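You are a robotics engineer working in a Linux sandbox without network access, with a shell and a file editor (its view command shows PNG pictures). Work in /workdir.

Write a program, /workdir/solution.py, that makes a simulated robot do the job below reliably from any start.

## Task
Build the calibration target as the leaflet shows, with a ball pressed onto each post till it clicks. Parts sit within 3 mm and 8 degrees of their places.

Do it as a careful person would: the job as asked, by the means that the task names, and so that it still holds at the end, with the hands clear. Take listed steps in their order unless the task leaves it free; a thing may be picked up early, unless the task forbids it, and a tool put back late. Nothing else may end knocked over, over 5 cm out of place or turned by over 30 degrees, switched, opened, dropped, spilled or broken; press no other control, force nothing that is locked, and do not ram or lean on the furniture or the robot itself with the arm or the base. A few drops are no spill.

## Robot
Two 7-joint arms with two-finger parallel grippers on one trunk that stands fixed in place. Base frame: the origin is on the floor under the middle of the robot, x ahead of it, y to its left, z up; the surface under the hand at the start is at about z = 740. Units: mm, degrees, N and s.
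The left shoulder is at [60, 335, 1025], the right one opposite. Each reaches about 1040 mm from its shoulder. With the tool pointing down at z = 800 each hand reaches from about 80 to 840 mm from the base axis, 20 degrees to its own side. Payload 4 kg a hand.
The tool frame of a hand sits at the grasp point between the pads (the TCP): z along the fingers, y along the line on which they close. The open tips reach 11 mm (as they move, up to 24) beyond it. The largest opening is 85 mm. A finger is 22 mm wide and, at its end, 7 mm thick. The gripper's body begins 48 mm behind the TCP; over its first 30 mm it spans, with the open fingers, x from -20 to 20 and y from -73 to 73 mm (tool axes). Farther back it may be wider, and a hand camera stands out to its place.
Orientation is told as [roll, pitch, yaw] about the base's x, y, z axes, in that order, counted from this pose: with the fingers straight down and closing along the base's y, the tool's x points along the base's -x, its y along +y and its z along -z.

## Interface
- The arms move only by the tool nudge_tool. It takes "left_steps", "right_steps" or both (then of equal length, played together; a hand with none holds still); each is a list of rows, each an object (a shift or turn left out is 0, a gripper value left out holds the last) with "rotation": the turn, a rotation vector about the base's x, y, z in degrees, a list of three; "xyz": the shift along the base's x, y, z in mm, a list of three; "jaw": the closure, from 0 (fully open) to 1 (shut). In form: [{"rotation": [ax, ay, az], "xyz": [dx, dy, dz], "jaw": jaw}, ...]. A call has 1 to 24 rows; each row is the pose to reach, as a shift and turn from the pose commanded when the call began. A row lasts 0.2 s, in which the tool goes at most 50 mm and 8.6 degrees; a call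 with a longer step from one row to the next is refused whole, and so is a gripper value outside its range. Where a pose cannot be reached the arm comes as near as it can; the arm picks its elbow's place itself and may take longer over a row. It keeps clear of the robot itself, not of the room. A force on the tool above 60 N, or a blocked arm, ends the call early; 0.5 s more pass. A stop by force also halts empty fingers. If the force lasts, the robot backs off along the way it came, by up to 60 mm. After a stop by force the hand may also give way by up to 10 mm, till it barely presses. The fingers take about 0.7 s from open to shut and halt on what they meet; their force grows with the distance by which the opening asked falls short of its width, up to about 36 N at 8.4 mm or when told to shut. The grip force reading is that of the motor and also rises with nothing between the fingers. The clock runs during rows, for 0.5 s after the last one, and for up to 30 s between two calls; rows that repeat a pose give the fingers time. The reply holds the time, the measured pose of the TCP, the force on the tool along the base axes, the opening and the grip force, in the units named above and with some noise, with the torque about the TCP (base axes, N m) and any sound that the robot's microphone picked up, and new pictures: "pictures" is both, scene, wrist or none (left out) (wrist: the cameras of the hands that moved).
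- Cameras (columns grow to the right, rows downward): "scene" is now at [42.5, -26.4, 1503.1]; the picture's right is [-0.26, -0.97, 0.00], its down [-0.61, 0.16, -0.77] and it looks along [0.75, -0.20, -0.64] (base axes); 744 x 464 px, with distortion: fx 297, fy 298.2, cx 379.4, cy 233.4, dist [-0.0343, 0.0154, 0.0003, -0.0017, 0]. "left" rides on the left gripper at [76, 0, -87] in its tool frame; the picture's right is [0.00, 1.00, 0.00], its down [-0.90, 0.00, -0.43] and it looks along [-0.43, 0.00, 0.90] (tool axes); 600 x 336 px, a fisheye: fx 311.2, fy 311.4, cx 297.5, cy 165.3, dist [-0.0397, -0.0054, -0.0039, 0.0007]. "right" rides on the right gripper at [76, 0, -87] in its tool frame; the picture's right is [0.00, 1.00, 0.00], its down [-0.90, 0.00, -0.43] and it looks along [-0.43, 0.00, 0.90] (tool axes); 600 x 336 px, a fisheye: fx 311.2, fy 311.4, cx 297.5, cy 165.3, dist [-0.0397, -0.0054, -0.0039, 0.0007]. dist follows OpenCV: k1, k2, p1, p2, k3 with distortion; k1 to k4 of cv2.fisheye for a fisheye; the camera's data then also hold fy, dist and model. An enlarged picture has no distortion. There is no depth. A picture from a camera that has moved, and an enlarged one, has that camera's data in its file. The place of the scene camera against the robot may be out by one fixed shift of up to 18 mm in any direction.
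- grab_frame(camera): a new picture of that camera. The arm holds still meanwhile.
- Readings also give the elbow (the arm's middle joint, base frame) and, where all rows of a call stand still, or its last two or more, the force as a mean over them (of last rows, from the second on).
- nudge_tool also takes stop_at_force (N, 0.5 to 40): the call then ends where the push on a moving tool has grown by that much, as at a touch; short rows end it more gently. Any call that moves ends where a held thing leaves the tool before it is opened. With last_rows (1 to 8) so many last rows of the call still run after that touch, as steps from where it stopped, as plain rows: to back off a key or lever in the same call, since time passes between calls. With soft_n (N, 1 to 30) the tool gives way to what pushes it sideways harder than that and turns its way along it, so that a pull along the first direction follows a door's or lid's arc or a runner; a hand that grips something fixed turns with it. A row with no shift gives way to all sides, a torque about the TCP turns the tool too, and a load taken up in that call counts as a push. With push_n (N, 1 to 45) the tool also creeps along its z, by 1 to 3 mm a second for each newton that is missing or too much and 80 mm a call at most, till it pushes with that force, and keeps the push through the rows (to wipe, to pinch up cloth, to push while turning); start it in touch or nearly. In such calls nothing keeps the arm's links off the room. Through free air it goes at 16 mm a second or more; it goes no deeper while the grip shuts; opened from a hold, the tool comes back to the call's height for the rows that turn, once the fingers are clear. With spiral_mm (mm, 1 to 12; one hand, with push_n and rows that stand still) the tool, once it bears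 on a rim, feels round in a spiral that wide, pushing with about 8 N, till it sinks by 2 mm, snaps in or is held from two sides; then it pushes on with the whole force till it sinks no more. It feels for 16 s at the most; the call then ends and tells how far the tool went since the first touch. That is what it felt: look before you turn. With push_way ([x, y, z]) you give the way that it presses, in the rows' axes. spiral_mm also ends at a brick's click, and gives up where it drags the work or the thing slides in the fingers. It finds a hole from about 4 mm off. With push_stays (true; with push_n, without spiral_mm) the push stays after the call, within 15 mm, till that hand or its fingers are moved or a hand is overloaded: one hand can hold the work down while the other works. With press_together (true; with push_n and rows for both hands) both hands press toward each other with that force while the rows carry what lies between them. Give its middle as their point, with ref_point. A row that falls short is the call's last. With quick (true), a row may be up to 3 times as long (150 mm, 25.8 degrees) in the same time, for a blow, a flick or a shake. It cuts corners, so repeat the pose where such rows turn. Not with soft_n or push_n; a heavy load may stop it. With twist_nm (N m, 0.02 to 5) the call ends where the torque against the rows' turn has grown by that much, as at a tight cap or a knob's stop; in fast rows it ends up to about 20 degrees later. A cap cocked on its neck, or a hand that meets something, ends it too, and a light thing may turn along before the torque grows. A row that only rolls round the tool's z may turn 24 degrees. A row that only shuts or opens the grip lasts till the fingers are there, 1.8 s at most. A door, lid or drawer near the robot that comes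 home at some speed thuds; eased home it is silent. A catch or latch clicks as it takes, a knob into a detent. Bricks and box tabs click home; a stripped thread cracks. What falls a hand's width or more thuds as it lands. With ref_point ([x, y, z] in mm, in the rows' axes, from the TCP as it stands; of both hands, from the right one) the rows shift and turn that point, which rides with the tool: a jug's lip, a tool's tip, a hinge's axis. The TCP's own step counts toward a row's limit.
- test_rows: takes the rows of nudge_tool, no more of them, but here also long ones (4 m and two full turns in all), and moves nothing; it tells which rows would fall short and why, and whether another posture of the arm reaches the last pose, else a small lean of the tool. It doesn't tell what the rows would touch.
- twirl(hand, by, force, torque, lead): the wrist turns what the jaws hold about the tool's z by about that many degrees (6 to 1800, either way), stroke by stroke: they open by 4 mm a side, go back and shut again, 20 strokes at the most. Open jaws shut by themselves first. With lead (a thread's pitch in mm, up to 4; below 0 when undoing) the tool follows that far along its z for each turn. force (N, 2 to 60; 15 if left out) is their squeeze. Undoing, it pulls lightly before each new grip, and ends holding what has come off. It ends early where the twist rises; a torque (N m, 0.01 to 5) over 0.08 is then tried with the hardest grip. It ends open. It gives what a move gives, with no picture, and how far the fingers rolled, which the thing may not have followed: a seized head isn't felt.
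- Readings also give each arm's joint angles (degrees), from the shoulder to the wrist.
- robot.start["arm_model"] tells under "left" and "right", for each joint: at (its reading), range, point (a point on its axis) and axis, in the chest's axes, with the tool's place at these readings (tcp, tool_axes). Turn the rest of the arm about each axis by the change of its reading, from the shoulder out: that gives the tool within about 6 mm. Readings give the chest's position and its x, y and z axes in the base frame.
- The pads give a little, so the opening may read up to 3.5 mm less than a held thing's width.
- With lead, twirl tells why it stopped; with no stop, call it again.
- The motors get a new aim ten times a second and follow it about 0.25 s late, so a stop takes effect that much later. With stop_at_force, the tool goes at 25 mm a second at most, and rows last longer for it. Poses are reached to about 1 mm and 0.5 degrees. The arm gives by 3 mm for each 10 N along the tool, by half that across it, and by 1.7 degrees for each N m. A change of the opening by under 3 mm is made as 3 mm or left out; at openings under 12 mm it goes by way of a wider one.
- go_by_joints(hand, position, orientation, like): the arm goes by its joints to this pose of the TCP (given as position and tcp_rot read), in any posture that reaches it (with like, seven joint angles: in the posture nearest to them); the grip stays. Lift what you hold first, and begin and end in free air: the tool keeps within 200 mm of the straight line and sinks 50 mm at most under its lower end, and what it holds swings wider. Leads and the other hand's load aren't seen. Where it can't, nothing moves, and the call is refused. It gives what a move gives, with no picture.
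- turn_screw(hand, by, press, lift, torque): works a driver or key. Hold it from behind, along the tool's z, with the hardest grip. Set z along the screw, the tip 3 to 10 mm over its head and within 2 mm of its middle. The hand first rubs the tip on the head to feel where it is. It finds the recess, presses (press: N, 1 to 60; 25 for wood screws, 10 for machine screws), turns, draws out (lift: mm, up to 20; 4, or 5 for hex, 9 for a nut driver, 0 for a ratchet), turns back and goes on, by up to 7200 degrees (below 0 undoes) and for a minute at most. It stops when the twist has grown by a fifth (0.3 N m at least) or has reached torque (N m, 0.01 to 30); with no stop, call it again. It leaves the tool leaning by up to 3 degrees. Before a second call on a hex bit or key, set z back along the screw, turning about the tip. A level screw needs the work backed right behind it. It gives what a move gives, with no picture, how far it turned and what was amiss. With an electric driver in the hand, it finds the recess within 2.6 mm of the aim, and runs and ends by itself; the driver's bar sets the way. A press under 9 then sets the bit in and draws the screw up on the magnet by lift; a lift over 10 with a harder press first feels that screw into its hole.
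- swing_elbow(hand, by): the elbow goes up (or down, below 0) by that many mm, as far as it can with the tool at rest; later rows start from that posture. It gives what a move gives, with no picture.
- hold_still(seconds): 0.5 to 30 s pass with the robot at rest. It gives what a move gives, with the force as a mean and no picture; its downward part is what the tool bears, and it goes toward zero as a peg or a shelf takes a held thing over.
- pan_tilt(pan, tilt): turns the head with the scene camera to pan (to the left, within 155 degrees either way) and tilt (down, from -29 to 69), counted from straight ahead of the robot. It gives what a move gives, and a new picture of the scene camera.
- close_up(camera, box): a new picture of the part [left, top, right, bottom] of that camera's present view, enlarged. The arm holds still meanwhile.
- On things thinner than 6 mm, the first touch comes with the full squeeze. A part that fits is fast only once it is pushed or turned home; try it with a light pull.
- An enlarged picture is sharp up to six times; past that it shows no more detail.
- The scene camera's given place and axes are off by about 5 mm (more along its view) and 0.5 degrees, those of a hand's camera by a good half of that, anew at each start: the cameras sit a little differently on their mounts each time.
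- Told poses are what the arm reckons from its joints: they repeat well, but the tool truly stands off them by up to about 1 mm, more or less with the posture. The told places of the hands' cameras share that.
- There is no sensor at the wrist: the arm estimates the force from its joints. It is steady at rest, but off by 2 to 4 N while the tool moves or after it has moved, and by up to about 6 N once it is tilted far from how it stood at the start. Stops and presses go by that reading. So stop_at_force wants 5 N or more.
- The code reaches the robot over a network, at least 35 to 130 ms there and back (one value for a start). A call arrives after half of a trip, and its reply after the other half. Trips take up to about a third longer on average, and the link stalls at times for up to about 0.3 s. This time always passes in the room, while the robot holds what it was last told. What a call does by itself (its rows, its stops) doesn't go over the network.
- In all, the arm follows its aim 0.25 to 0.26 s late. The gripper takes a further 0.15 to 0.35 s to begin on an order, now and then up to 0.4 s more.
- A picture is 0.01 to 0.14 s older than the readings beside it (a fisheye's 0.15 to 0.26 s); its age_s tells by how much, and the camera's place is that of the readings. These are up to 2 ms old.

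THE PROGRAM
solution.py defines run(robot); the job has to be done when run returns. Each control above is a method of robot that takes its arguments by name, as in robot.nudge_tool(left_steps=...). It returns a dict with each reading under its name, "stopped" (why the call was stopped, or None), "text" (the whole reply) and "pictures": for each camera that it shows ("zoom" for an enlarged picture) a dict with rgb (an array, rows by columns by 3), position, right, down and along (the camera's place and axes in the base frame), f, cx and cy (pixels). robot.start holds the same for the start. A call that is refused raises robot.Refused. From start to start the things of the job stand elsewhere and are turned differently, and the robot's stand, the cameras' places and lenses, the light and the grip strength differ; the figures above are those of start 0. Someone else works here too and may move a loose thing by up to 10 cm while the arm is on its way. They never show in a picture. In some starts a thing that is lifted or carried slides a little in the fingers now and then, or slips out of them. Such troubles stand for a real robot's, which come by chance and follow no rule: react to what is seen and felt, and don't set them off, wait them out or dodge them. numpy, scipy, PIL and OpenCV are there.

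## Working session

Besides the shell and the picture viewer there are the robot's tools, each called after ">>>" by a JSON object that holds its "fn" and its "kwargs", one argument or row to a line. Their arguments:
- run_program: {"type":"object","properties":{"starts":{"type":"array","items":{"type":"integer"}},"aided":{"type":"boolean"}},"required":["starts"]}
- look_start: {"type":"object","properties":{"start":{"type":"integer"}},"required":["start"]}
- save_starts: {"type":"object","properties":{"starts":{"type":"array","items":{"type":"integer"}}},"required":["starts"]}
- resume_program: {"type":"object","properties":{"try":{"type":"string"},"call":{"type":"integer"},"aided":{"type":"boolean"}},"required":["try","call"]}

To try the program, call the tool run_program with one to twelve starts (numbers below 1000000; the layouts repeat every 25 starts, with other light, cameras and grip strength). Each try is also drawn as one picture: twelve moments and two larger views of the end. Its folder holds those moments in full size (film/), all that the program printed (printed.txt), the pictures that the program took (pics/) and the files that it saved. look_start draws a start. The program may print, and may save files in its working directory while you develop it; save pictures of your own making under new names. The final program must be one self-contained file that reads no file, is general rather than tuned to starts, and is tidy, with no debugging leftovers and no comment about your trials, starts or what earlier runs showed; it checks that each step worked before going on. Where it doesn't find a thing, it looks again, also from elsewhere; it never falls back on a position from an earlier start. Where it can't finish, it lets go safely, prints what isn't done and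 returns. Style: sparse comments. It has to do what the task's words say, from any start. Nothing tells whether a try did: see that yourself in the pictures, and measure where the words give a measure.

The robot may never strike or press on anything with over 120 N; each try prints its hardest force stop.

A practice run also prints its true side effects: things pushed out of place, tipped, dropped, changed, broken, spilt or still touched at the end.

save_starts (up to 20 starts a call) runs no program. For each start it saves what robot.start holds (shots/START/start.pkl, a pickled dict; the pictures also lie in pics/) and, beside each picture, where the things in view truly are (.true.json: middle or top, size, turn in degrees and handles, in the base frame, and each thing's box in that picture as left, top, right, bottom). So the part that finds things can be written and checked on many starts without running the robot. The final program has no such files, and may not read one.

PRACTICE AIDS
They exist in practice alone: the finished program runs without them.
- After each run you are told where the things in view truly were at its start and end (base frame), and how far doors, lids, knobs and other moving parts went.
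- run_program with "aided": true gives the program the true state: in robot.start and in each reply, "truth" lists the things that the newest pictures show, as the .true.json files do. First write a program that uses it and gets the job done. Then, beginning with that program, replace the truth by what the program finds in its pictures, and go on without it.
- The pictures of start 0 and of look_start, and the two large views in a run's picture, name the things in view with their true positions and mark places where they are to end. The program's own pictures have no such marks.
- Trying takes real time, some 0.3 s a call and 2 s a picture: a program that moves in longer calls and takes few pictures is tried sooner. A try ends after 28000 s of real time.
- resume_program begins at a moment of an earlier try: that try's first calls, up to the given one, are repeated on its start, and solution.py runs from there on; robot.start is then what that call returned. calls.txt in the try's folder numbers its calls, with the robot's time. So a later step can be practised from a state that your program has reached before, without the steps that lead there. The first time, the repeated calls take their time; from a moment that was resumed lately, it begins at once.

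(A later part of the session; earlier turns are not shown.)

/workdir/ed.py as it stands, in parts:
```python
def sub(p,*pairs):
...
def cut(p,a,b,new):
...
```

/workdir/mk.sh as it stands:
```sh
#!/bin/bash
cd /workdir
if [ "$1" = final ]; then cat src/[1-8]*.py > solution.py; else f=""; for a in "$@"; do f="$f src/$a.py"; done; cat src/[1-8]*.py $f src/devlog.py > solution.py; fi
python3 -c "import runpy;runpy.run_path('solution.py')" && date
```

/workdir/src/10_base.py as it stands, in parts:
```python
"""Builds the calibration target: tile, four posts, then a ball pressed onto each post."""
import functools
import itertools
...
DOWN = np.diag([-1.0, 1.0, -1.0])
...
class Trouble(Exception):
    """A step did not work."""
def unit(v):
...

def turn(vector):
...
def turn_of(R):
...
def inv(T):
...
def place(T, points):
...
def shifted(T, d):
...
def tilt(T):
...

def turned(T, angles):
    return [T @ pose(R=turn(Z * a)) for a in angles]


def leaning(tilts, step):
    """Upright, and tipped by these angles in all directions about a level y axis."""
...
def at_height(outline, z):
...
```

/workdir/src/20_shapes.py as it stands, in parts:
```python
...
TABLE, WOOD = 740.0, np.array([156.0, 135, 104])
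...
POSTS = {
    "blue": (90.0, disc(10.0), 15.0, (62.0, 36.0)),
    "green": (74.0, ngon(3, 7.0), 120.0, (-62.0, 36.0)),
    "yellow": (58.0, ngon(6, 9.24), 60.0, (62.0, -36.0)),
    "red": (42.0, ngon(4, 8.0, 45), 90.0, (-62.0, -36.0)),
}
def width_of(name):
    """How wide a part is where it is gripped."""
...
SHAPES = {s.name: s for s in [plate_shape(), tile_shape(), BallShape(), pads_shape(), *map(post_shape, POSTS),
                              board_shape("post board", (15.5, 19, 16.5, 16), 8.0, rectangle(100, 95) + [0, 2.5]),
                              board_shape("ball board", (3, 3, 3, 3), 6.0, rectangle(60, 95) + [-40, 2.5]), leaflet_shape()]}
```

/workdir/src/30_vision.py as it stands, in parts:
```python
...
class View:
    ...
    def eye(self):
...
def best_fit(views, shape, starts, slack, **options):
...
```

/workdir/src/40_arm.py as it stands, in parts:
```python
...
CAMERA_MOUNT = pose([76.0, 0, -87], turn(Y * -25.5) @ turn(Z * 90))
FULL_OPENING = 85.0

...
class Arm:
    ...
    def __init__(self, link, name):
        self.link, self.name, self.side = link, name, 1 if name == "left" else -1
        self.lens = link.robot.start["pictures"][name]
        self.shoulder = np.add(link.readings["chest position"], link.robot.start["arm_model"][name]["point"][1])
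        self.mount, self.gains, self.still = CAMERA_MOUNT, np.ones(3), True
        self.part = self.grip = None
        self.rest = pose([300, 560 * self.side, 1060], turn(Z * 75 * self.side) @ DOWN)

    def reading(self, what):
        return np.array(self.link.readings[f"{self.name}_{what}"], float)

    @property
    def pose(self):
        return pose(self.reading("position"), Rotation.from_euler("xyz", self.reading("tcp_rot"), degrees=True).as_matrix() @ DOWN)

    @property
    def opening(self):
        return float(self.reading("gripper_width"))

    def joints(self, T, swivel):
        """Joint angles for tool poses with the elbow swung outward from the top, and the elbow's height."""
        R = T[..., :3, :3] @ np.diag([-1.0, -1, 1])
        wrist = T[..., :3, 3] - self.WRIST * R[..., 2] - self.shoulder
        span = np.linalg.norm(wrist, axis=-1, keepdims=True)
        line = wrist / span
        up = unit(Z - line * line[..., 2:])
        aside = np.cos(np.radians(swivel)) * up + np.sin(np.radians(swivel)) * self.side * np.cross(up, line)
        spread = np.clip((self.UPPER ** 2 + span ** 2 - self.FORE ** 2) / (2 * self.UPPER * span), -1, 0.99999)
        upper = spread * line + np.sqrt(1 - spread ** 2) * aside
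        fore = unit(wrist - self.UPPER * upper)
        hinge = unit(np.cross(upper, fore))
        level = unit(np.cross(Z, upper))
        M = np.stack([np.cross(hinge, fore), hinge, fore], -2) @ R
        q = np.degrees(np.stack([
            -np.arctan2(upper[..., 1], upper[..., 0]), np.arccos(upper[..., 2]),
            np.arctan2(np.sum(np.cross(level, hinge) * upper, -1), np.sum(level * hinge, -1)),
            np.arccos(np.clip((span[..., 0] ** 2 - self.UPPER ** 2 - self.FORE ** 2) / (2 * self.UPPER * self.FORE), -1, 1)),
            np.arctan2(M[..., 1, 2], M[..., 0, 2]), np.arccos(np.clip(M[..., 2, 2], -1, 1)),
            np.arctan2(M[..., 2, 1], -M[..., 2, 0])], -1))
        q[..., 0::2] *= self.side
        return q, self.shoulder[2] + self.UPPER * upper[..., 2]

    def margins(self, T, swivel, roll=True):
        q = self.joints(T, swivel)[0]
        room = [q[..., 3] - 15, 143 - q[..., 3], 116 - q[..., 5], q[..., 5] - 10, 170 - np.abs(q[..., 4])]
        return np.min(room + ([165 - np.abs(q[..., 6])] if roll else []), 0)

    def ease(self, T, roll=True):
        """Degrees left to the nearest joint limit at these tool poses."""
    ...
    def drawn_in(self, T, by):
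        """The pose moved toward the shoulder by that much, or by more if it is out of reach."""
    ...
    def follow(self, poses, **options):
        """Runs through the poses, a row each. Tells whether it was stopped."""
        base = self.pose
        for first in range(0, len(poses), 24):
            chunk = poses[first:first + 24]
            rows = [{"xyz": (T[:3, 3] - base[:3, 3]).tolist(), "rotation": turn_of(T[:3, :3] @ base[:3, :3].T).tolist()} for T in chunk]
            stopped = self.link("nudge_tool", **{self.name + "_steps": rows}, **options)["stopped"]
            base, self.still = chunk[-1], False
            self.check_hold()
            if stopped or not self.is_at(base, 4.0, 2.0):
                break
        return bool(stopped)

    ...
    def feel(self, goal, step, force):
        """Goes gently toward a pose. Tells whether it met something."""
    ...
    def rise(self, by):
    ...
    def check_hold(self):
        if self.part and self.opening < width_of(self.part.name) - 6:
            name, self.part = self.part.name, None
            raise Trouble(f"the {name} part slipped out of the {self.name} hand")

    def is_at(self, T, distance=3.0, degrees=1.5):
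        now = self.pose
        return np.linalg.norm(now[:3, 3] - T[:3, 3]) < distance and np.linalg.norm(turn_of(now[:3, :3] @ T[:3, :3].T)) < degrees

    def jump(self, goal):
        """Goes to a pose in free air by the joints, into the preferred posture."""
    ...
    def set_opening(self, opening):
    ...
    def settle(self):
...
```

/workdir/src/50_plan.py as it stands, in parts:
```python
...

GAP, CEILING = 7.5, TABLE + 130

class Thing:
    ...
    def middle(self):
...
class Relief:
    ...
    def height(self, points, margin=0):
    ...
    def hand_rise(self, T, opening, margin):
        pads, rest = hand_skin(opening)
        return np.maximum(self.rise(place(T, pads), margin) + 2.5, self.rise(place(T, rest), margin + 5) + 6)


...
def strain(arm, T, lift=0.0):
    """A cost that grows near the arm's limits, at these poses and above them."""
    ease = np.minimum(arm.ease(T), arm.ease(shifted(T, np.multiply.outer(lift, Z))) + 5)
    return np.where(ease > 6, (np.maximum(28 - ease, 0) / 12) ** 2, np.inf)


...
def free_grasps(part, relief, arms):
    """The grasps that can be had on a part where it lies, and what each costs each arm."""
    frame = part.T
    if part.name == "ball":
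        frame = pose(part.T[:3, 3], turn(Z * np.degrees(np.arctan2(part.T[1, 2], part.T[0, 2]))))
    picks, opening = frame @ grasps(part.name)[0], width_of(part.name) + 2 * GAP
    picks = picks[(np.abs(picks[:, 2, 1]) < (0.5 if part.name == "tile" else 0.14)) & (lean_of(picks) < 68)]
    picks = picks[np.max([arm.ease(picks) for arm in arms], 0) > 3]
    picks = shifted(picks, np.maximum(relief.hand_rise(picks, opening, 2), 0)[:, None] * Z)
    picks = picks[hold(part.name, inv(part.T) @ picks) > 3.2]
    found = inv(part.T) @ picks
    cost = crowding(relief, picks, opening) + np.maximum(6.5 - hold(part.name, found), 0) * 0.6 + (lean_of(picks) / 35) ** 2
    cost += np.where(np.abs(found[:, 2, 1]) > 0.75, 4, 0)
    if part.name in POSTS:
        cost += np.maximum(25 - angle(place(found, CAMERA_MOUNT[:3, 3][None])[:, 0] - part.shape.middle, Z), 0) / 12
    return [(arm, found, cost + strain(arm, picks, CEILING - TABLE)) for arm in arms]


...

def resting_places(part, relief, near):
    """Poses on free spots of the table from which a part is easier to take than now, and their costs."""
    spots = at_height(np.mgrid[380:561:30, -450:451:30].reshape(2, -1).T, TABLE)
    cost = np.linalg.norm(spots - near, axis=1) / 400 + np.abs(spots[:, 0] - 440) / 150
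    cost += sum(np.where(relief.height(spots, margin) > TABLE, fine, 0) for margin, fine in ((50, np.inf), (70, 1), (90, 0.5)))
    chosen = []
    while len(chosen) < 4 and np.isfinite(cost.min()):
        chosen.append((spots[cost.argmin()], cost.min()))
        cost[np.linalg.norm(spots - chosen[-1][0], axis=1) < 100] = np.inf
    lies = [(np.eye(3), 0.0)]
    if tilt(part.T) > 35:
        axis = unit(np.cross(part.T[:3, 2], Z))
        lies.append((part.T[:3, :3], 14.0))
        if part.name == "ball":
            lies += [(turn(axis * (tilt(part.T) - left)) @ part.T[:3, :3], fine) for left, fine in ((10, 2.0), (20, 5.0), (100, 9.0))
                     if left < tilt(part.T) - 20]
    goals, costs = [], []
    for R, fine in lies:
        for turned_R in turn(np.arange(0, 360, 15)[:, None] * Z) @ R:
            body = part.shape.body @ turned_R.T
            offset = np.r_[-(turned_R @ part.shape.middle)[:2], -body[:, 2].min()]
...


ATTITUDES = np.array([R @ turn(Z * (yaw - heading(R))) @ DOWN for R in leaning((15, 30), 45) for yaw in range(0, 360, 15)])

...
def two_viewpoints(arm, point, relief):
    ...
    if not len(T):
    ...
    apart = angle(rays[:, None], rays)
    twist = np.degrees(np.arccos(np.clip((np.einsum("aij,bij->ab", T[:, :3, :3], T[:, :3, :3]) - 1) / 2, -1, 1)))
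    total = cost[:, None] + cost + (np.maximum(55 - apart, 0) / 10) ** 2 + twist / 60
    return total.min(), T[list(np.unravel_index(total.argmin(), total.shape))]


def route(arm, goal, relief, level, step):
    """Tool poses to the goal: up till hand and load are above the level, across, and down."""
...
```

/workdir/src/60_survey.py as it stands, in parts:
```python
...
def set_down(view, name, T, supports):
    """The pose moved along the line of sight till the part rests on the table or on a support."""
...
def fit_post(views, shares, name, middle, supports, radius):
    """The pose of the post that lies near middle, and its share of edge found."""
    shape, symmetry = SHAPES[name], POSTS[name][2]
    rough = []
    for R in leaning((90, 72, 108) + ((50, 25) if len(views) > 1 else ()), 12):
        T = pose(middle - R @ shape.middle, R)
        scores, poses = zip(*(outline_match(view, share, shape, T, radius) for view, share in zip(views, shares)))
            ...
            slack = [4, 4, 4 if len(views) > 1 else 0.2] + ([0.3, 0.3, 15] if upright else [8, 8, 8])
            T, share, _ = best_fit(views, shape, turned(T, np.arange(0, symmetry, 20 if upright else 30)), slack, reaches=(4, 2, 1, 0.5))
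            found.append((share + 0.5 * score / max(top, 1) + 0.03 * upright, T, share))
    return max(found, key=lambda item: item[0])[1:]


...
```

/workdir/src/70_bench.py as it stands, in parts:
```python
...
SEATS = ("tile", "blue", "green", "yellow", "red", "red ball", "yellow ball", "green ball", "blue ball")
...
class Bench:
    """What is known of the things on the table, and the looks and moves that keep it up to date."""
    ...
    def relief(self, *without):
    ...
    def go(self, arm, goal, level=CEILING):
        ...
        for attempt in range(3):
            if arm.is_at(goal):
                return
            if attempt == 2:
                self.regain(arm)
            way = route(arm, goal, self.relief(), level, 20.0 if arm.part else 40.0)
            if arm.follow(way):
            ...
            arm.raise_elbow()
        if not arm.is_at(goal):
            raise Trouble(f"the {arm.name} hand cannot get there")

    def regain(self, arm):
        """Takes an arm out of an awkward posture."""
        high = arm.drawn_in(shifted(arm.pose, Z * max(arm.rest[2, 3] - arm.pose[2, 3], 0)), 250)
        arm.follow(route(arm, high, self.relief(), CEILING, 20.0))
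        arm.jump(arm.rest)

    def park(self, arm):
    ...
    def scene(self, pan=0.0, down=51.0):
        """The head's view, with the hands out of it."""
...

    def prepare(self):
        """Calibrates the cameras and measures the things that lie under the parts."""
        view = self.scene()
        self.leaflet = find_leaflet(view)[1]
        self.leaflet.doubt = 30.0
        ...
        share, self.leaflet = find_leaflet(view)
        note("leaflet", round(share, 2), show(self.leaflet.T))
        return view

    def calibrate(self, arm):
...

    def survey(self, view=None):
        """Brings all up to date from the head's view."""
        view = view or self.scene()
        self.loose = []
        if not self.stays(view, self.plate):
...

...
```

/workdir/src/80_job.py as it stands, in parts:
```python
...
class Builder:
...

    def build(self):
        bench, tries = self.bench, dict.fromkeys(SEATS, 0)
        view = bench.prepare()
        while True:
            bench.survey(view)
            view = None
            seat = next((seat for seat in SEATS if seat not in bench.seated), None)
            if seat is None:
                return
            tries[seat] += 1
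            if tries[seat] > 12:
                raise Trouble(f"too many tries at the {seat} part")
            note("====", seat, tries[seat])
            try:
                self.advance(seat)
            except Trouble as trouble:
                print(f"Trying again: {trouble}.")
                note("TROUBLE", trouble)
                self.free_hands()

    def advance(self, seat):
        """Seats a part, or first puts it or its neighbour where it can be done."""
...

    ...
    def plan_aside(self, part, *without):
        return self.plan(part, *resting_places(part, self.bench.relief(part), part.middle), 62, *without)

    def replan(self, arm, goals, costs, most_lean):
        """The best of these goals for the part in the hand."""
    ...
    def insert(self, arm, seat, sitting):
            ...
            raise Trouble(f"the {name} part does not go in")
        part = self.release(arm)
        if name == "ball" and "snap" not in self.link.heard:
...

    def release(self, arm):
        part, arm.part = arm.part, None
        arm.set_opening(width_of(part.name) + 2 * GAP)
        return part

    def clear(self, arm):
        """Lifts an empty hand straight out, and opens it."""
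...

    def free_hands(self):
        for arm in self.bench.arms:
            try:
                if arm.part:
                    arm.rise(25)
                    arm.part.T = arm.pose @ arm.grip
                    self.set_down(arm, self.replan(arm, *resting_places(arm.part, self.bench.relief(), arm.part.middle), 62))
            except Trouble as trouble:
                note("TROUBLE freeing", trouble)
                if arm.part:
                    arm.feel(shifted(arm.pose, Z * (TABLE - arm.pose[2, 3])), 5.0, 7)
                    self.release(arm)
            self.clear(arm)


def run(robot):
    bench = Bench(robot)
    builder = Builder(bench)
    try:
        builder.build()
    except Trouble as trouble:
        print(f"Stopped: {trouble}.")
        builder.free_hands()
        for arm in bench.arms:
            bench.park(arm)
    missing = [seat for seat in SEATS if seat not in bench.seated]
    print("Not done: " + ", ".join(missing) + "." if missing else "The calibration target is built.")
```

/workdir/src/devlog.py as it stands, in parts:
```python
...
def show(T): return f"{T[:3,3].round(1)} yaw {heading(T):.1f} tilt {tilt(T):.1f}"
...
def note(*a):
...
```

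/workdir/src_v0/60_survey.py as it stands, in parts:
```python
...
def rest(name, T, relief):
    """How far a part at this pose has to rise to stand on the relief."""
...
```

```bash
cd /workdir && cat ed.py && cat > p1.py <<'E'
exec(open('ed.py').read())
sub('40_arm','''        self.part = self.grip = None
        self.rest = pose([300, 560 * self.side, 1060], turn(Z * 75 * self.side) @ DOWN)
''','''        self.part, self.grip, self.unreached = None, None, []
        self.rest = pose([300, 570 * self.side, 1060], turn(X * -18 * self.side) @ turn(Z * 75 * self.side) @ DOWN)
''','''    def joints(self, T, swivel):''','''    @property
    def twisted(self):
        """Whether the shoulder has turned over, which leaves its first joint little room."""
        return self.reading("joint angles")[1] < 0

    def joints(self, T, swivel):''',
'''        room = [q[..., 3] - 15, 143 - q[..., 3], 116 - q[..., 5], q[..., 5] - 10, 170 - np.abs(q[..., 4])]
''','''        room = [q[..., 3] - 15, 143 - q[..., 3], 116 - q[..., 5], q[..., 5] - 10, 170 - np.abs(q[..., 4])]
        wrist = (T[..., :3, 3] - self.WRIST * T[..., :3, 2]) * [1, 1, 0]
        room += [(np.linalg.norm(wrist - body * [1, -1, 0], axis=-1) - 200) / 4 for body in (self.shoulder, 0 * Z)]
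''',
'''            base, self.still = chunk[-1], False
            self.check_hold()
''','''            base, self.still = chunk[-1], False
            if "left the tool" in str(stopped):
                self.settle()
            self.check_hold()
''',
'''            name, self.part = self.part.name, None
            raise Trouble(f"the {name} part slipped out of the {self.name} hand")
''','''            raise Trouble(f"the {self.release().name} part slipped out of the {self.name} hand")

    def release(self):
        part, self.part = self.part, None
        self.set_opening(width_of(part.name) + 2 * GAP)
        return part
''','FULL_OPENING = 85.0','FULL_OPENING, GAP = 85.0, 7.5')
sub('50_plan','GAP, CEILING = 7.5, TABLE + 130','CEILING = TABLE + 130',
'self.rise(place(T, pads), margin) + 2.5','self.rise(place(T, pads), margin) + 1.6',
'''    return np.where(ease > 6, (np.maximum(28 - ease, 0) / 12) ** 2, np.inf)
''','''    cost = np.where(ease > 6, (np.maximum(28 - ease, 0) / 12) ** 2, np.inf)
    for failed in arm.unreached:
        cost += 8 * ((np.linalg.norm(T[..., :2, 3] - failed[:2, 3], axis=-1) < 70) & (twist(T, failed) < 30))
    return cost
''',
'inv(part.T) @ picks) > 3.2]','inv(part.T) @ picks) > 2.4]',
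'''    twist = np.degrees(np.arccos(np.clip((np.einsum("aij,bij->ab", T[:, :3, :3], T[:, :3, :3]) - 1) / 2, -1, 1)))
    total = cost[:, None] + cost + (np.maximum(55 - apart, 0) / 10) ** 2 + twist / 60
''','''    total = cost[:, None] + cost + (np.maximum(55 - apart, 0) / 10) ** 2 + twist(T[:, None], T) / 60
''')
sub('10_base','''def turned(T, angles):''','''def twist(A, B):
    """The angle of the turn between two poses."""
    return np.degrees(np.arccos(np.clip((np.sum(A[..., :3, :3] * B[..., :3, :3], (-1, -2)) - 1) / 2, -1, 1)))


def turned(T, angles):''')
sub('40_arm','np.linalg.norm(turn_of(now[:3, :3] @ T[:3, :3].T)) < degrees','twist(now, T) < degrees')
cut('50_plan','def resting_places','ATTITUDES =','''def righting_strain(part, poses, arms):
    """What it would cost to take a tipped part at these poses, leaning toward its foot."""
    foot = unit(-poses[:, :3, 2] * [1, 1, 0])
    lean = np.minimum(tilt(poses) / 2, 52)[:, None]
    R = turn(np.cross(foot, Z) * lean) @ turn(np.degrees(np.arctan2(foot[:, 1], foot[:, 0]))[:, None] * Z) @ DOWN
    picks = pose(place(poses, part.shape.middle[None])[:, 0], R)
    return np.min([strain(arm, picks @ pose(R=turn(Z * flip)), CEILING - TABLE) for arm in arms for flip in (0, 180)], 0)


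def resting_places(part, relief, arms):
    """Poses on free spots of the table from which a part is easier to take than now, and their costs."""
    spots = at_height(np.mgrid[380:621:30, -450:451:30].reshape(2, -1).T, TABLE)
    cost = np.linalg.norm(spots - part.middle, axis=1) / 400 + np.abs(spots[:, 0] - 450) / 150
    cost += sum(np.where(relief.height(spots, margin) > TABLE, fine, 0) for margin, fine in ((50, np.inf), (70, 1), (90, 0.5)))
    chosen = []
    while len(chosen) < 6 and np.isfinite(cost.min()):
        chosen.append((spots[cost.argmin()], cost.min()))
        cost[np.linalg.norm(spots - chosen[-1][0], axis=1) < 110] = np.inf
    if not chosen:
        raise Trouble("there is no room on the table")
    lies = [(np.eye(3), 0.0)]
    if tilt(part.T) > 35:
        axis = unit(np.cross(part.T[:3, 2], Z))
        lies.append((part.T[:3, :3], 14.0))
        if part.name == "ball":
            lies += [(turn(axis * (tilt(part.T) - left)) @ part.T[:3, :3], fine) for left, fine in ((10, 2.0), (20, 5.0), (100, 9.0))
                     if left < tilt(part.T) - 20]
    goals, costs = [], []
    for (R, fine), (spot, spot_cost) in itertools.product(lies, chosen):
        poses = pose(R=turn(np.arange(0, 360, 15)[:, None] * Z) @ R)
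        offset = place(poses, part.shape.middle[None])[:, 0] * [1, 1, 0] + Z * (part.shape.body @ R[2]).min()
        goals.append(shifted(poses, spot - offset))
        costs.append(fine + spot_cost + (2 * righting_strain(part, goals[-1], arms) if fine > 6 else np.zeros(len(poses))))
    return np.concatenate(goals), np.concatenate(costs)


''')
sub('70_bench','''            if arm.is_at(goal):
                return
            if attempt == 2:
                self.regain(arm)
''','''            awry = arm.twisted and not arm.part and attempt < 2
            if arm.is_at(goal) and not awry:
                return
            if awry or attempt == 2:
                self.regain(arm)
''','''        if not arm.is_at(goal):
            raise Trouble''','''        if not arm.is_at(goal):
            arm.unreached.append(goal)
            raise Trouble''',
'''        high = arm.drawn_in(shifted(arm.pose, Z * max(arm.rest[2, 3] - arm.pose[2, 3], 0)), 250)
        arm.follow(route(arm, high, self.relief(), CEILING, 20.0))
        arm.jump(arm.rest)
''','''        for _ in range(4):
            arm.follow(route(arm, arm.rest, self.relief(), CEILING + 100, 30.0))
            if arm.pose[2, 3] > CEILING + 90:
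                note("jump", arm.name, arm.pose[:3, 3], arm.reading("joint angles"))
                return arm.jump(arm.rest)
            self.link("swing_elbow", hand=arm.name, by=-40.0)
''')
sub('80_job','''*resting_places(part, self.bench.relief(part), part.middle)''','''*resting_places(part, self.bench.relief(part), self.bench.arms)''',
'*resting_places(arm.part, self.bench.relief(), arm.part.middle)','*resting_places(arm.part, self.bench.relief(), self.bench.arms)',
'''    def release(self, arm):
        part, arm.part = arm.part, None
        arm.set_opening(width_of(part.name) + 2 * GAP)
        return part

''','')
s=open('src/80_job.py').read().replace('self.release(arm)','arm.release()'); open('src/80_job.py','w').write(s)
sub('60_survey','''    shape, symmetry = SHAPES[name], POSTS[name][2]
    rough = []
    for R in leaning((90, 72, 108) + ((50, 25) if len(views) > 1 else ()), 12):
''','''    shape, (_, foot, symmetry, _) = SHAPES[name], POSTS[name]
    flat_down = turn(Z * -np.degrees(np.arctan2(*(foot[0] + foot[1])[::-1])))
    rough = []
    for R in leaning((90, 72, 108) + ((50, 25) if len(views) > 1 else ()), 12) @ flat_down:
''','''            T, share, _ = best_fit(views, shape, turned(T, np.arange(0, symmetry, 20 if upright else 30)), slack, reaches=(4, 2, 1, 0.5))
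''','''            for _ in range(1 if upright else 2):
                T, share, _ = best_fit(views, shape, turned(T, np.arange(0, symmetry, 20 if upright else 30)), slack)
''')
E
python3 p1.py && ./mk.sh
```

```text
def sub(p,*pairs):
    p='/workdir/src/'+p; s=open(p).read()
    for a,b in zip(pairs[::2],pairs[1::2]):
        assert a in s,(p,a)
        s=s.replace(a,b,1)
    open(p,'w').write(s)
def cut(p,a,b,new):
    p='/workdir/src/'+p; s=open(p).read(); i=s.index(a); j=s.index(b,i) if b else len(s)
    open(p,'w').write(s[:i]+new+s[j:])Traceback (most recent call last):
  File "/workdir/p1.py", line 2, in <module>
    sub('40_arm','''        self.part = self.grip = None
    ~~~^^^^^^^^^^^^^^^^^^^^^^^^^^^^^^^^^^^^^^^^^^^^^^^^^
            self.rest = pose([300, 560 * self.side, 1060], turn(Z * 75 * self.side) @ DOWN)
            ^^^^^^^^^^^^^^^^^^^^^^^^^^^^^^^^^^^^^^^^^^^^^^^^^^^^^^^^^^^^^^^^^^^^^^^^^^^^^^^
    ...<27 lines>...
            return part
            ^^^^^^^^^^^
    ''','FULL_OPENING = 85.0','FULL_OPENING, GAP = 85.0, 7.5')
    ^^^^^^^^^^^^^^^^^^^^^^^^^^^^^^^^^^^^^^^^^^^^^^^^^^^^^^^^^^
  File "<string>", line 2, in sub
FileNotFoundError: [Errno 2] No such file or directory: '/workdir/src/40_arm'
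```

```bash
cd /workdir && sed -i "s#p='/workdir/src/'+p;#p='/workdir/src/'+p.replace('.py','')+'.py';#" ed.py && python3 p1.py && cat > p2.py <<'E'
exec(open('ed.py').read())
cut('80_job','    def build(self):','    def advance(self','''    def build(self):
        bench, tries = self.bench, collections.Counter()
        while True:
            seat = None
            try:
                self.free_hands()
                bench.survey()
                seat = next((seat for seat in SEATS if seat not in bench.seated), None)
                if seat is None:
                    return
                note("====", seat, tries[seat] + 1)
                self.advance(seat)
            except Trouble as trouble:
                print(f"Trying again: {trouble}.")
                note("TROUBLE", trouble)
            tries[seat] += 1
            if tries[seat] >= 14:
                return

''')
cut('80_job','    def free_hands(self):',None,'''    def free_hands(self):
        """Sets down whatever a hand still holds after a step went wrong."""
        for arm in self.bench.arms:
            try:
                if arm.part:
                    arm.rise(25)
                    arm.part.T = arm.pose @ arm.grip
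                    self.set_down(arm, self.replan(arm, *resting_places(arm.part, self.bench.relief(), self.bench.arms), 62))
            except Trouble as trouble:
                note("TROUBLE freeing", trouble)
                if arm.part:
                    arm.feel(shifted(arm.pose, Z * (TABLE - arm.pose[2, 3])), 5.0, 7)
                    arm.release()
            self.clear(arm)


def run(robot):
    bench = Bench(robot)
    builder = Builder(bench)
    builder.build()
    try:
        builder.free_hands()
        for arm in bench.arms:
            bench.park(arm)
    except Trouble as trouble:
        print(f"Stopped: {trouble}.")
    missing = [seat for seat in SEATS if seat not in bench.seated]
    print("Not done: " + ", ".join(missing) + "." if missing else "The calibration target is built.")
''')
sub('10_base','import functools','import collections\nimport functools')
sub('70_bench','''    def prepare(self):
        """Calibrates the cameras and measures the things that lie under the parts."""
        view = self.scene()
''','''    def prepare(self, view):
        """Calibrates the cameras and measures the things that lie under the parts."""
''','''        note("leaflet", round(share, 2), show(self.leaflet.T))
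        return view
''','''        note("leaflet", round(share, 2), show(self.leaflet.T))
''','''    def survey(self, view=None):
        """Brings all up to date from the head's view."""
        view = view or self.scene()
''','''    def survey(self):
        """Brings all up to date from the head's view."""
        view = self.scene()
        if self.ground is None:
            self.prepare(view)
''')
E
python3 p2.py; ./mk.sh; for s in 2 10; do grep -h "hole\|pick ball\|press_on\|touch\|verify\|inspect ball" runs/012_start$s/notes.txt | cut -c1-200; done
```

```text
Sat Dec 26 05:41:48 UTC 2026
77 verify 0.94 [-0.9  0.7 -0.1] yaw 0.1 tilt 0.1
122 verify 0.78 [ 0.2  0.1 -0.1] yaw -0.1 tilt 0.2
167 verify 0.79 [-0.1 -0.1 -0.1] yaw 0.0 tilt 0.2
213 verify 0.75 [ 0.4 -0.3 -0.1] yaw -0.5 tilt 0.3
259 verify 0.83 [ 0.6 -0.2 -0. ] yaw -0.4 tilt 0.8
271 hole 0.0 0.0 [ 526.1  -131.67  751.37]
271 inspect ball right 0.76 [ 526.1 -131.7  751.4] yaw 0.0 tilt 0.0 was [ 527.  -132.5  752. ] yaw -0.0 tilt 0.0
271 pick ball left 1.0 0/23 0/143 hold 7.0 goal [585.6   3.7 796.3] yaw 119.5 tilt 0.0
308 touch [ 0.4 -0.6  1.3] 0.0
309 press_on 24 [ 3.6 -1.6 -0.5] [-3.5  2.6 24.3] ['snap']
315 verify 0.88 [0.6 0.  0. ] yaw -0.0 tilt 0.0
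327 hole 0.0 0.0 [ 728.48 -340.81  760.44]
327 inspect ball right 0.81 [ 728.5 -340.8  760.4] yaw -0.0 tilt 0.0 was [ 727.9 -338.3  761. ] yaw 0.0 tilt 0.0
327 pick ball right 1.0 0/166 0/-60 hold 7.0 goal [ 584.7 -119.8  811.9] yaw 134.6 tilt 0.0
362 touch [-0.   0.1  0.5] 0.0
363 press_on 24 [ 2.2  1.7 -1.1] [-1.7  0.4 23.4] ['snap']
368 verify 0.88 [-0.   0.3 -0.1] yaw 0.0 tilt 0.0
380 hole 0.0 0.0 [ 724.11 -239.64  760.83]
380 inspect ball right 0.97 [ 724.1 -239.6  760.8] yaw 0.0 tilt 0.0 was [ 723.8 -238.2  761. ] yaw -0.0 tilt 0.0
380 pick ball right 1.1 8/-74 8/90 hold 7.0 goal [659.    3.9 828.4] yaw 164.4 tilt 0.0
415 touch [0.8 0.9 0.4] 0.0
416 press_on 24 [ 3.   1.6 -0.8] [-3.2 -1.1 24. ] ['snap']
421 verify 0.94 [ 0.1 -0.5 -0.1] yaw -0.0 tilt 0.0
434 hole 0.47 132.0 [ 585.95 -161.16  752.76]
434 inspect ball right 0.78 [ 585.9 -161.2  752.8] yaw 23.5 tilt 132.0 was [ 587.6 -161.5  752. ] yaw 0.0 tilt 0.0
434 pick ball right 10.0 23/89 12/-14 hold 6.6 goal [ 440.  -150.   754.6] yaw -88.5 tilt 100.0
473 hole 0.65 108.0 [ 437.81 -162.13  752.43]
473 inspect ball right 0.83 [ 437.8 -162.1  752.4] yaw 110.3 tilt 108.0 was [ 439.7 -163.6  752. ] yaw -0.0 tilt 0.0
473 pick ball left 12.2 0/17 0/32 hold 7.0 goal [ 440.  -150.   754.1] yaw 125.3 tilt 108.0
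512 hole 0.84 100.0 [ 438.56 -140.14  751.94]
512 inspect ball right 0.85 [ 438.6 -140.1  751.9] yaw -117.2 tilt 100.0 was [ 440.1 -141.5  752. ] yaw -0.0 tilt 0.0
512 pick ball left 10.4 68/-168 23/42 hold 4.6 goal [ 440.  -150.   753.1] yaw -150.2 tilt 10.0
554 hole 0.0 0.0 [ 436.9  -152.83  750.8 ]
554 inspect ball right 0.87 [ 436.9 -152.8  750.8] yaw 0.0 tilt 0.0 was [ 438.  -153.7  752. ] yaw -0.0 tilt 0.0
554 pick ball right 1.0 0/-22 0/98 hold 7.0 goal [ 658.1 -119.3  844. ] yaw 119.7 tilt 0.0
590 touch [0.2 0.6 1.1] 0.0
591 press_on 24 [ 3.8  1.3 -0.4] [-1.5  1.1 22.7] ['snap']
596 verify 0.86 [-0.3  0.2  0. ] yaw -0.0 tilt 0.0
103 verify 0.95 [-0.3 -0.1 -0.1] yaw -0.1 tilt 0.3
226 verify 0.78 [0.6 0.2 0. ] yaw -0.1 tilt 0.4
274 verify 0.75 [-0.3  0.1  0. ] yaw 0.1 tilt 0.2
319 verify 0.82 [-0.   0.2  0. ] yaw 0.1 tilt 0.2
367 verify 0.87 [-0.9  0.4  0.1] yaw -0.7 tilt 0.2
379 hole 0.0 0.0 [652.87  -9.53 751.94]
379 inspect ball right 0.69 [652.9  -9.5 751.9] yaw -0.0 tilt 0.0 was [651.6  -9.9 752. ] yaw 0.0 tilt 0.0
379 pick ball left 1.1 0/70 0/50 hold 7.0 goal [632.3 196.9 795.6] yaw -20.2 tilt 0.0
415 touch [ 0.7 -1.1  1.3] 0.0
416 press_on 24 [ 3.7 -1.5 -0.4] [-0.9  1.4 24.5] ['snap']
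421 verify 0.85 [ 0. -0. -0.] yaw 0.0 tilt 0.0
433 hole 0.42 100.0 [643.78 -36.96 752.9 ]
433 inspect ball right 0.83 [643.8 -37.  752.9] yaw -7.0 tilt 100.0 was [645.4 -35.7 752. ] yaw 0.0 tilt 0.0
433 pick ball right 10.6 60/-96 20/-171 hold 5.7 goal [440.  -30.  753.8] yaw -75.4 tilt 20.0
472 hole 0.0 0.0 [ 759.57 -309.48  761.25]
472 inspect ball right 0.94 [ 759.6 -309.5  761.3] yaw -0.0 tilt 0.0 was [ 758.5 -309.1  761. ] yaw 0.0 tilt 0.0
472 pick ball right 1.1 8/143 7/-177 hold 7.0 goal [621.   73.5 811.9] yaw 39.7 tilt 0.0
506 touch [0.8 0.8 1.7] 0.0
507 press_on 24 [ 3.2  3.  -0. ] [-3.2 -0.9 22.5] ['snap']
512 verify 0.94 [-0.1 -0.1  0.1] yaw 0.0 tilt 0.0
524 hole 0.0 0.0 [446.16 -29.62 751.72]
524 inspect ball right 0.78 [446.2 -29.6 751.7] yaw -0.0 tilt 0.0 was [446.3 -27.3 752. ] yaw -0.0 tilt 0.0
524 pick ball left 1.0 0/-104 0/-124 hold 7.0 goal [702.7 189.  827.5] yaw -20.1 tilt 0.0
561 touch [ 1.6 -0.5  0.5] 0.0
562 press_on 24 [ 4.1 -1.9 -1. ] [-1.7 -0.7 24.2] ['snap']
567 verify 0.93 [-0.3  0.1 -0.1] yaw -0.0 tilt 0.0
588 hole 0.0 0.0 [739.95 -26.82 751.79]
588 inspect ball right 0.64 [740.  -26.8 751.8] yaw 0.0 tilt 0.0 was [739.7 -27.3 752. ] yaw 0.0 tilt 0.0
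588 pick ball right 1.5 15/-128 15/-133 hold 6.9 goal [691.7  65.4 844.3] yaw -5.2 tilt 0.0
622 touch [1.  0.7 1.4] 0.0
623 press_on 24 [2.4 2.6 0.3] [-3.1 -0.7 23. ] ['snap']
629 verify 0.94 [-0.3  0.   0.2] yaw -0.0 tilt 0.0
```

>>> {"fn": "run_program", "kwargs": {
  "starts": [0,1,13,19,17,22,9,15]
}}

```text
start 0: the program ran to its end; ended at 832 s after 560 calls; force stops 0; side effects: none; picture: runs/013_start0/film.png
truly, at the start (base frame, mm): socket plate middle [624.0, 38.0, 751.0], turned -103.0 degrees; red post middle [623.0, 315.0, 770.0], turned -90.0 degrees; yellow post middle [779.0, -48.0, 769.0], turned 176.0 degrees; green post middle [818.0, 264.0, 777.0], turned 60.0 degrees; blue post middle [718.0, 215.0, 794.0], turned -90.0 degrees; chequered tile middle [679.0, -368.0, 758.0], turned -35.0 degrees; white gauge ball middle [506.0, -106.0, 753.0], turned 27.0 degrees; white gauge ball middle [605.0, -478.0, 753.0], turned -14.0 degrees; white gauge ball middle [541.0, -302.0, 762.0], turned -118.0 degrees; white gauge ball middle [622.0, -115.0, 753.0], turned -110.0 degrees; post board middle [668.0, 265.0, 748.0], turned -90.0 degrees; ball board middle [629.0, -283.0, 747.0], turned -93.0 degrees
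truly, at the end (base frame, mm): socket plate middle [624.0, 38.0, 751.0], turned -103.0 degrees; red post middle [602.0, 106.0, 771.0], turned 77.0 degrees; yellow post middle [575.0, -15.0, 779.0], turned -163.0 degrees; green post middle [676.0, 91.0, 787.0], turned 17.0 degrees; blue post middle [645.0, -31.0, 795.0], turned -132.0 degrees; chequered tile middle [624.0, 38.0, 765.0], turned -103.0 degrees; white gauge ball middle [602.0, 106.0, 797.0], turned -166.0 degrees; white gauge ball middle [645.0, -31.0, 845.0], turned -177.0 degrees; white gauge ball middle [673.0, 90.0, 829.0], turned -11.0 degrees; white gauge ball middle [575.0, -15.0, 813.0], turned 58.0 degrees; green hose plug middle [406.0, 692.0, 756.0], turned 0.0 degrees; red hose plug middle [447.0, 692.0, 756.0], turned 0.0 degrees
Trying again: the red part slipped out of the left hand.
The calibration target is built.

start 1: the program ran to its end; ended at 893 s after 601 calls; force stops 0; side effects: none; picture: runs/013_start1/film.png
truly, at the start (base frame, mm): socket plate middle [617.0, 55.0, 751.0], turned -72.0 degrees; red post middle [600.0, 393.0, 770.0], turned -78.0 degrees; yellow post middle [787.0, 472.0, 748.0], turned 104.0 degrees; green post middle [593.0, 174.0, 754.0], turned -153.0 degrees; blue post middle [714.0, 315.0, 794.0], turned -78.0 degrees; chequered tile middle [767.0, -273.0, 758.0], turned 152.0 degrees; white gauge ball middle [494.0, -112.0, 753.0], turned 152.0 degrees; white gauge ball middle [778.0, 6.0, 753.0], turned 5.0 degrees; white gauge ball middle [608.0, -306.0, 762.0], turned -159.0 degrees; white gauge ball middle [589.0, -230.0, 762.0], turned 113.0 degrees; ball board middle [676.0, -224.0, 747.0], turned -87.0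 degrees; post board middle [654.0, 354.0, 748.0], turned -78.0 degrees
truly, at the end (base frame, mm): socket plate middle [617.0, 55.0, 751.0], turned -72.0 degrees; red post middle [563.0, 103.0, 771.0], turned 18.0 degrees; yellow post middle [603.0, -15.0, 779.0], turned -72.0 degrees; green post middle [629.0, 126.0, 787.0], turned 168.0 degrees; blue post middle [671.0, 8.0, 795.0], turned -69.0 degrees; chequered tile middle [618.0, 55.0, 765.0], turned -71.0 degrees; white gauge ball middle [603.0, -15.0, 813.0], turned 171.0 degrees; white gauge ball middle [671.0, 8.0, 845.0], turned 72.0 degrees; white gauge ball middle [563.0, 103.0, 797.0], turned -127.0 degrees; white gauge ball middle [632.0, 126.0, 829.0], turned -61.0 degrees; green hose plug middle [406.0, 742.0, 756.0], turned 0.0 degrees; red hose plug middle [447.0, 742.0, 756.0], turned 0.0 degrees
The calibration target is built.

start 13: the program ran to its end; ended at 2599 s after 1397 calls; force stops 0; side effects: bp ball3 on the floor; picture: runs/013_start13/film.png
truly, at the start (base frame, mm): socket plate middle [623.0, 117.0, 751.0], turned -102.0 degrees; red post middle [550.0, 437.0, 770.0], turned -76.0 degrees; yellow post middle [469.0, 313.0, 748.0], turned 102.0 degrees; green post middle [652.0, 570.0, 745.0], turned 17.0 degrees; blue post middle [666.0, 363.0, 794.0], turned -76.0 degrees; chequered tile middle [608.0, -220.0, 758.0], turned 26.0 degrees; white gauge ball middle [468.0, 111.0, 753.0], turned -77.0 degrees; white gauge ball middle [742.0, -296.0, 753.0], turned -5.0 degrees; white gauge ball middle [542.0, -163.0, 762.0], turned 116.0 degrees; white gauge ball middle [800.0, -171.0, 753.0], turned 168.0 degrees; ball board middle [646.0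, -151.0, 747.0], turned -92.0 degrees; post board middle [606.0, 400.0, 748.0], turned -76.0 degrees
truly, at the end (base frame, mm): socket plate middle [623.0, 117.0, 751.0], turned -102.0 degrees; red post middle [601.0, 185.0, 771.0], turned 78.0 degrees; yellow post middle [575.0, 64.0, 779.0], turned -162.0 degrees; green post middle [675.0, 171.0, 787.0], turned 18.0 degrees; blue post middle [645.0, 49.0, 795.0], turned 109.0 degrees; chequered tile middle [623.0, 117.0, 765.0], turned -102.0 degrees; white gauge ball middle [601.0, 185.0, 797.0], turned -168.0 degrees; white gauge ball middle [672.0, 170.0, 829.0], turned 89.0 degrees; white gauge ball middle [575.0, 64.0, 813.0], turned 14.0 degrees; white gauge ball middle [152.0, -881.0, 13.0], turned -141.0 degrees; green hose plug middle [356.0, 792.0, 756.0], turned 0.0 degrees; red hose plug middle [397.0, 792.0, 756.0], turned 0.0 degrees
Trying again: the tile part slipped out of the right hand.
Trying again: the tile part has been moved.
Trying again: the ball part slipped out of the right hand.
Trying again: no ball part is to be found.
Trying again: no ball part is to be found.
Trying again: no ball part is to be found.
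Trying again: no ball part is to be found.
Trying again: no ball part is to be found.
Trying again: no ball part is to be found.
Trying again: no ball part is to be found.
Trying again: no ball part is to be found.
Trying again: no ball part is to be found.
Trying again: no ball part is to be found.
Trying again: no ball part is to be found.
Trying again: no ball part is to be found.
Trying again: no ball part is to be found.
Not done: blue ball.

start 19: the program ran to its end; ended at 839 s after 580 calls; force stops 0; side effects: none; picture: runs/013_start19/film.png
truly, at the start (base frame, mm): socket plate middle [650.0, 12.0, 751.0], turned -93.0 degrees; red post middle [607.0, 321.0, 770.0], turned -84.0 degrees; yellow post middle [938.0, 293.0, 769.0], turned 125.0 degrees; green post middle [671.0, 373.0, 786.0], turned -40.0 degrees; blue post middle [712.0, 232.0, 794.0], turned -84.0 degrees; chequered tile middle [617.0, -394.0, 758.0], turned -8.0 degrees; white gauge ball middle [704.0, -352.0, 762.0], turned 29.0 degrees; white gauge ball middle [542.0, -9.0, 753.0], turned -6.0 degrees; white gauge ball middle [506.0, 50.0, 753.0], turned 43.0 degrees; white gauge ball middle [760.0, -352.0, 762.0], turned 80.0 degrees; ball board middle [653.0, -291.0, 747.0], turned -77.0 degrees; post board middle [657.0, 276.0, 748.0], turned -84.0 degrees
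truly, at the end (base frame, mm): socket plate middle [650.0, 12.0, 751.0], turned -93.0 degrees; red post middle [617.0, 76.0, 771.0], turned -93.0 degrees; yellow post middle [611.0, -48.0, 779.0], turned 147.0 degrees; green post middle [692.0, 74.0, 787.0], turned 27.0 degrees; blue post middle [683.0, -52.0, 795.0], turned -154.0 degrees; chequered tile middle [650.0, 12.0, 765.0], turned -93.0 degrees; white gauge ball middle [683.0, -52.0, 845.0], turned 100.0 degrees; white gauge ball middle [689.0, 72.0, 829.0], turned -84.0 degrees; white gauge ball middle [611.0, -48.0, 813.0], turned -110.0 degrees; white gauge ball middle [617.0, 76.0, 797.0], turned 87.0 degrees; green hose plug middle [406.0, 692.0, 756.0], turned 0.0 degrees; red hose plug middle [447.0, 692.0, 756.0], turned 0.0 degrees
Trying again: the tile part slipped out of the right hand.
Trying again: the fingers did not close well on the ball part.
The calibration target is built.

start 17: the program ran to its end; ended at 2357 s after 1440 calls; force stops 0; side effects: none; picture: runs/013_start17/film.png
truly, at the start (base frame, mm): socket plate middle [638.0, 100.0, 751.0], turned -90.0 degrees; red post middle [609.0, 421.0, 770.0], turned -90.0 degrees; yellow post middle [733.0, 184.0, 769.0], turned -47.0 degrees; green post middle [763.0, 32.0, 777.0], turned -133.0 degrees; blue post middle [704.0, 321.0, 794.0], turned -90.0 degrees; chequered tile middle [870.0, -179.0, 749.0], turned 148.0 degrees; white gauge ball middle [658.0, 224.0, 753.0], turned 44.0 degrees; white gauge ball middle [533.0, 174.0, 753.0], turned -78.0 degrees; white gauge ball middle [663.0, -318.0, 753.0], turned 83.0 degrees; white gauge ball middle [792.0, -104.0, 753.0], turned -164.0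 degrees; ball board middle [636.0, -128.0, 747.0], turned -81.0 degrees; post board middle [654.0, 371.0, 748.0], turned -90.0 degrees
truly, at the end (base frame, mm): socket plate middle [638.0, 100.0, 751.0], turned -90.0 degrees; red post middle [602.0, 162.0, 771.0], turned -90.0 degrees; yellow post middle [602.0, 38.0, 779.0], turned -30.0 degrees; green post middle [674.0, 159.0, 787.0], turned -90.0 degrees; blue post middle [674.0, 38.0, 795.0], turned -61.0 degrees; chequered tile middle [638.0, 100.0, 765.0], turned -90.0 degrees; white gauge ball middle [602.0, 38.0, 813.0], turned 12.0 degrees; white gauge ball middle [602.0, 162.0, 797.0], turned -124.0 degrees; white gauge ball middle [674.0, 38.0, 845.0], turned 126.0 degrees; white gauge ball middle [674.0, 162.0, 829.0], turned -119.0 degrees; green hose plug middle [406.0, 792.0, 756.0], turned 0.0 degrees; red hose plug middle [447.0, 792.0, 756.0], turned 0.0 degrees
Trying again: the red part slipped out of the left hand.
Trying again: the ball part slipped out of the right hand.
Trying again: the ball part does not go in.
Trying again: the ball part does not go in.
Trying again: the ball part does not go in.
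Trying again: the ball part does not go in.
Trying again: the ball part does not go in.
Trying again: the ball part slipped out of the left hand.
Trying again: the ball part does not go in.
Trying again: the ball part does not go in.
Trying again: the ball part does not go in.
Trying again: the ball part slipped out of the left hand.
The calibration target is built.

start 22: the program ran to its end; ended at 434 s after 249 calls; force stops 0; side effects: none; picture: runs/013_start22/film.png
truly, at the start (base frame, mm): socket plate middle [624.0, 131.0, 751.0], turned -67.0 degrees; red post middle [631.0, 437.0, 770.0], turned -92.0 degrees; yellow post middle [766.0, 533.0, 748.0], turned -8.0 degrees; green post middle [480.0, 410.0, 777.0], turned 64.0 degrees; blue post middle [722.0, 333.0, 794.0], turned -92.0 degrees; chequered tile middle [681.0, -316.0, 756.0], turned 162.0 degrees; white gauge ball middle [686.0, -27.0, 753.0], turned -139.0 degrees; white gauge ball middle [650.0, -15.0, 753.0], turned 36.0 degrees; white gauge ball middle [778.0, 237.0, 753.0], turned -164.0 degrees; white gauge ball middle [772.0, -223.0, 762.0], turned 146.0 degrees; ball board middle [686.0, -199.0, 747.0], turned -93.0 degrees; post board middle [674.0, 385.0, 748.0], turned -92.0 degrees
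truly, at the end (base frame, mm): socket plate middle [624.0, 131.0, 751.0], turned -67.0 degrees; red post middle [631.0, 437.0, 770.0], turned -92.0 degrees; yellow post middle [766.0, 533.0, 748.0], turned -8.0 degrees; green post middle [480.0, 410.0, 777.0], turned 64.0 degrees; blue post middle [722.0, 333.0, 794.0], turned -92.0 degrees; chequered tile middle [624.0, 131.0, 765.0], turned -67.0 degrees; white gauge ball middle [686.0, -27.0, 753.0], turned -139.0 degrees; white gauge ball middle [650.0, -15.0, 753.0], turned 36.0 degrees; white gauge ball middle [778.0, 237.0, 753.0], turned -164.0 degrees; white gauge ball middle [772.0, -223.0, 762.0], turned 146.0 degrees; green hose plug middle [406.0, 792.0, 756.0], turned 0.0 degrees; red hose plug middle [447.0, 792.0, 756.0], turned 0.0 degrees
Trying again: the blue part is not where it seemed.
Trying again: the blue part is not where it seemed.
Trying again: the blue part is not where it seemed.
Trying again: the blue part is not where it seemed.
Trying again: the blue part is not where it seemed.
Trying again: the blue part is not where it seemed.
Trying again: the blue part is not where it seemed.
Trying again: the blue part is not where it seemed.
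Trying again: the blue part is not where it seemed.
Trying again: the blue part is not where it seemed.
Trying again: the blue part is not where it seemed.
Trying again: the blue part is not where it seemed.
Trying again: the blue part is not where it seemed.
Trying again: the blue part is not where it seemed.
Not done: blue, green, yellow, red, red ball, yellow ball, green ball, blue ball.

start 9: the program ran to its end; ended at 572 s after 303 calls; force stops 0; side effects: none; picture: runs/013_start9/film.png
truly, at the start (base frame, mm): socket plate middle [654.0, 110.0, 751.0], turned -109.0 degrees; red post middle [623.0, 415.0, 770.0], turned -90.0 degrees; yellow post middle [494.0, 426.0, 769.0], turned 63.0 degrees; green post middle [796.0, 305.0, 750.0], turned 79.0 degrees; blue post middle [718.0, 315.0, 794.0], turned -90.0 degrees; chequered tile middle [686.0, -220.0, 758.0], turned -106.0 degrees; white gauge ball middle [828.0, -185.0, 753.0], turned 16.0 degrees; white gauge ball middle [493.0, -204.0, 753.0], turned 177.0 degrees; white gauge ball middle [517.0, 31.0, 753.0], turned 130.0 degrees; white gauge ball middle [688.0, -96.0, 762.0], turned 37.0 degrees; ball board middle [653.0, -152.0, 747.0], turned -91.0 degrees; post board middle [668.0, 365.0, 748.0], turned -90.0 degrees
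truly, at the end (base frame, mm): socket plate middle [654.0, 110.0, 751.0], turned -109.0 degrees; red post middle [623.0, 415.0, 770.0], turned -90.0 degrees; yellow post middle [494.0, 426.0, 769.0], turned 63.0 degrees; green post middle [796.0, 305.0, 750.0], turned 79.0 degrees; blue post middle [668.0, 40.0, 795.0], turned -84.0 degrees; chequered tile middle [655.0, 110.0, 765.0], turned -109.0 degrees; white gauge ball middle [828.0, -185.0, 753.0], turned 16.0 degrees; white gauge ball middle [493.0, -204.0, 753.0], turned 177.0 degrees; white gauge ball middle [517.0, 31.0, 753.0], turned 130.0 degrees; white gauge ball middle [688.0, -96.0, 762.0], turned 37.0 degrees; green hose plug middle [406.0, 792.0, 756.0], turned 0.0 degrees; red hose plug middle [447.0, 792.0, 756.0], turned 0.0 degrees
Trying again: the green part cannot be gripped where it lies.
Trying again: the green part cannot be gripped where it lies.
Trying again: the green part cannot be gripped where it lies.
Trying again: the green part cannot be gripped where it lies.
Trying again: the green part cannot be gripped where it lies.
Trying again: the green part cannot be gripped where it lies.
Trying again: the green part cannot be gripped where it lies.
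Trying again: the green part cannot be gripped where it lies.
Trying again: the green part cannot be gripped where it lies.
Trying again: the green part cannot be gripped where it lies.
Trying again: the green part cannot be gripped where it lies.
Trying again: the green part cannot be gripped where it lies.
Trying again: the green part cannot be gripped where it lies.
Trying again: the green part cannot be gripped where it lies.
Not done: green, yellow, red, red ball, yellow ball, green ball, blue ball.

start 15: the program ran to its end; ended at 854 s after 567 calls; force stops 0; side effects: none; picture: runs/013_start15/film.png
truly, at the start (base frame, mm): socket plate middle [573.0, -34.0, 751.0], turned -74.0 degrees; red post middle [550.0, 266.0, 770.0], turned -87.0 degrees; yellow post middle [714.0, 8.0, 769.0], turned -10.0 degrees; green post middle [439.0, 294.0, 750.0], turned -161.0 degrees; blue post middle [651.0, 172.0, 794.0], turned -87.0 degrees; chequered tile middle [666.0, -409.0, 758.0], turned 39.0 degrees; white gauge ball middle [524.0, -375.0, 762.0], turned 144.0 degrees; white gauge ball middle [732.0, -289.0, 753.0], turned -10.0 degrees; white gauge ball middle [486.0, -309.0, 762.0], turned -96.0 degrees; white gauge ball middle [596.0, -167.0, 753.0], turned 177.0 degrees; ball board middle [580.0, -330.0, 747.0], turned -91.0 degrees; post board middle [598.0, 219.0, 748.0], turned -87.0 degrees
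truly, at the end (base frame, mm): socket plate middle [573.0, -34.0, 751.0], turned -74.0 degrees; red post middle [521.0, 15.0, 771.0], turned 106.0 degrees; yellow post middle [555.0, -104.0, 779.0], turned -14.0 degrees; green post middle [591.0, 32.0, 787.0], turned -74.0 degrees; blue post middle [624.0, -84.0, 795.0], turned -123.0 degrees; chequered tile middle [573.0, -34.0, 765.0], turned -74.0 degrees; white gauge ball middle [521.0, 15.0, 797.0], turned 25.0 degrees; white gauge ball middle [590.0, 36.0, 829.0], turned 171.0 degrees; white gauge ball middle [555.0, -104.0, 813.0], turned 86.0 degrees; white gauge ball middle [624.0, -84.0, 845.0], turned 28.0 degrees; green hose plug middle [356.0, 642.0, 756.0], turned 0.0 degrees; red hose plug middle [397.0, 642.0, 756.0], turned 0.0 degrees; hose board middle [330.0, 870.0, 744.0], turned -90.0 degrees
The calibration target is built.
```

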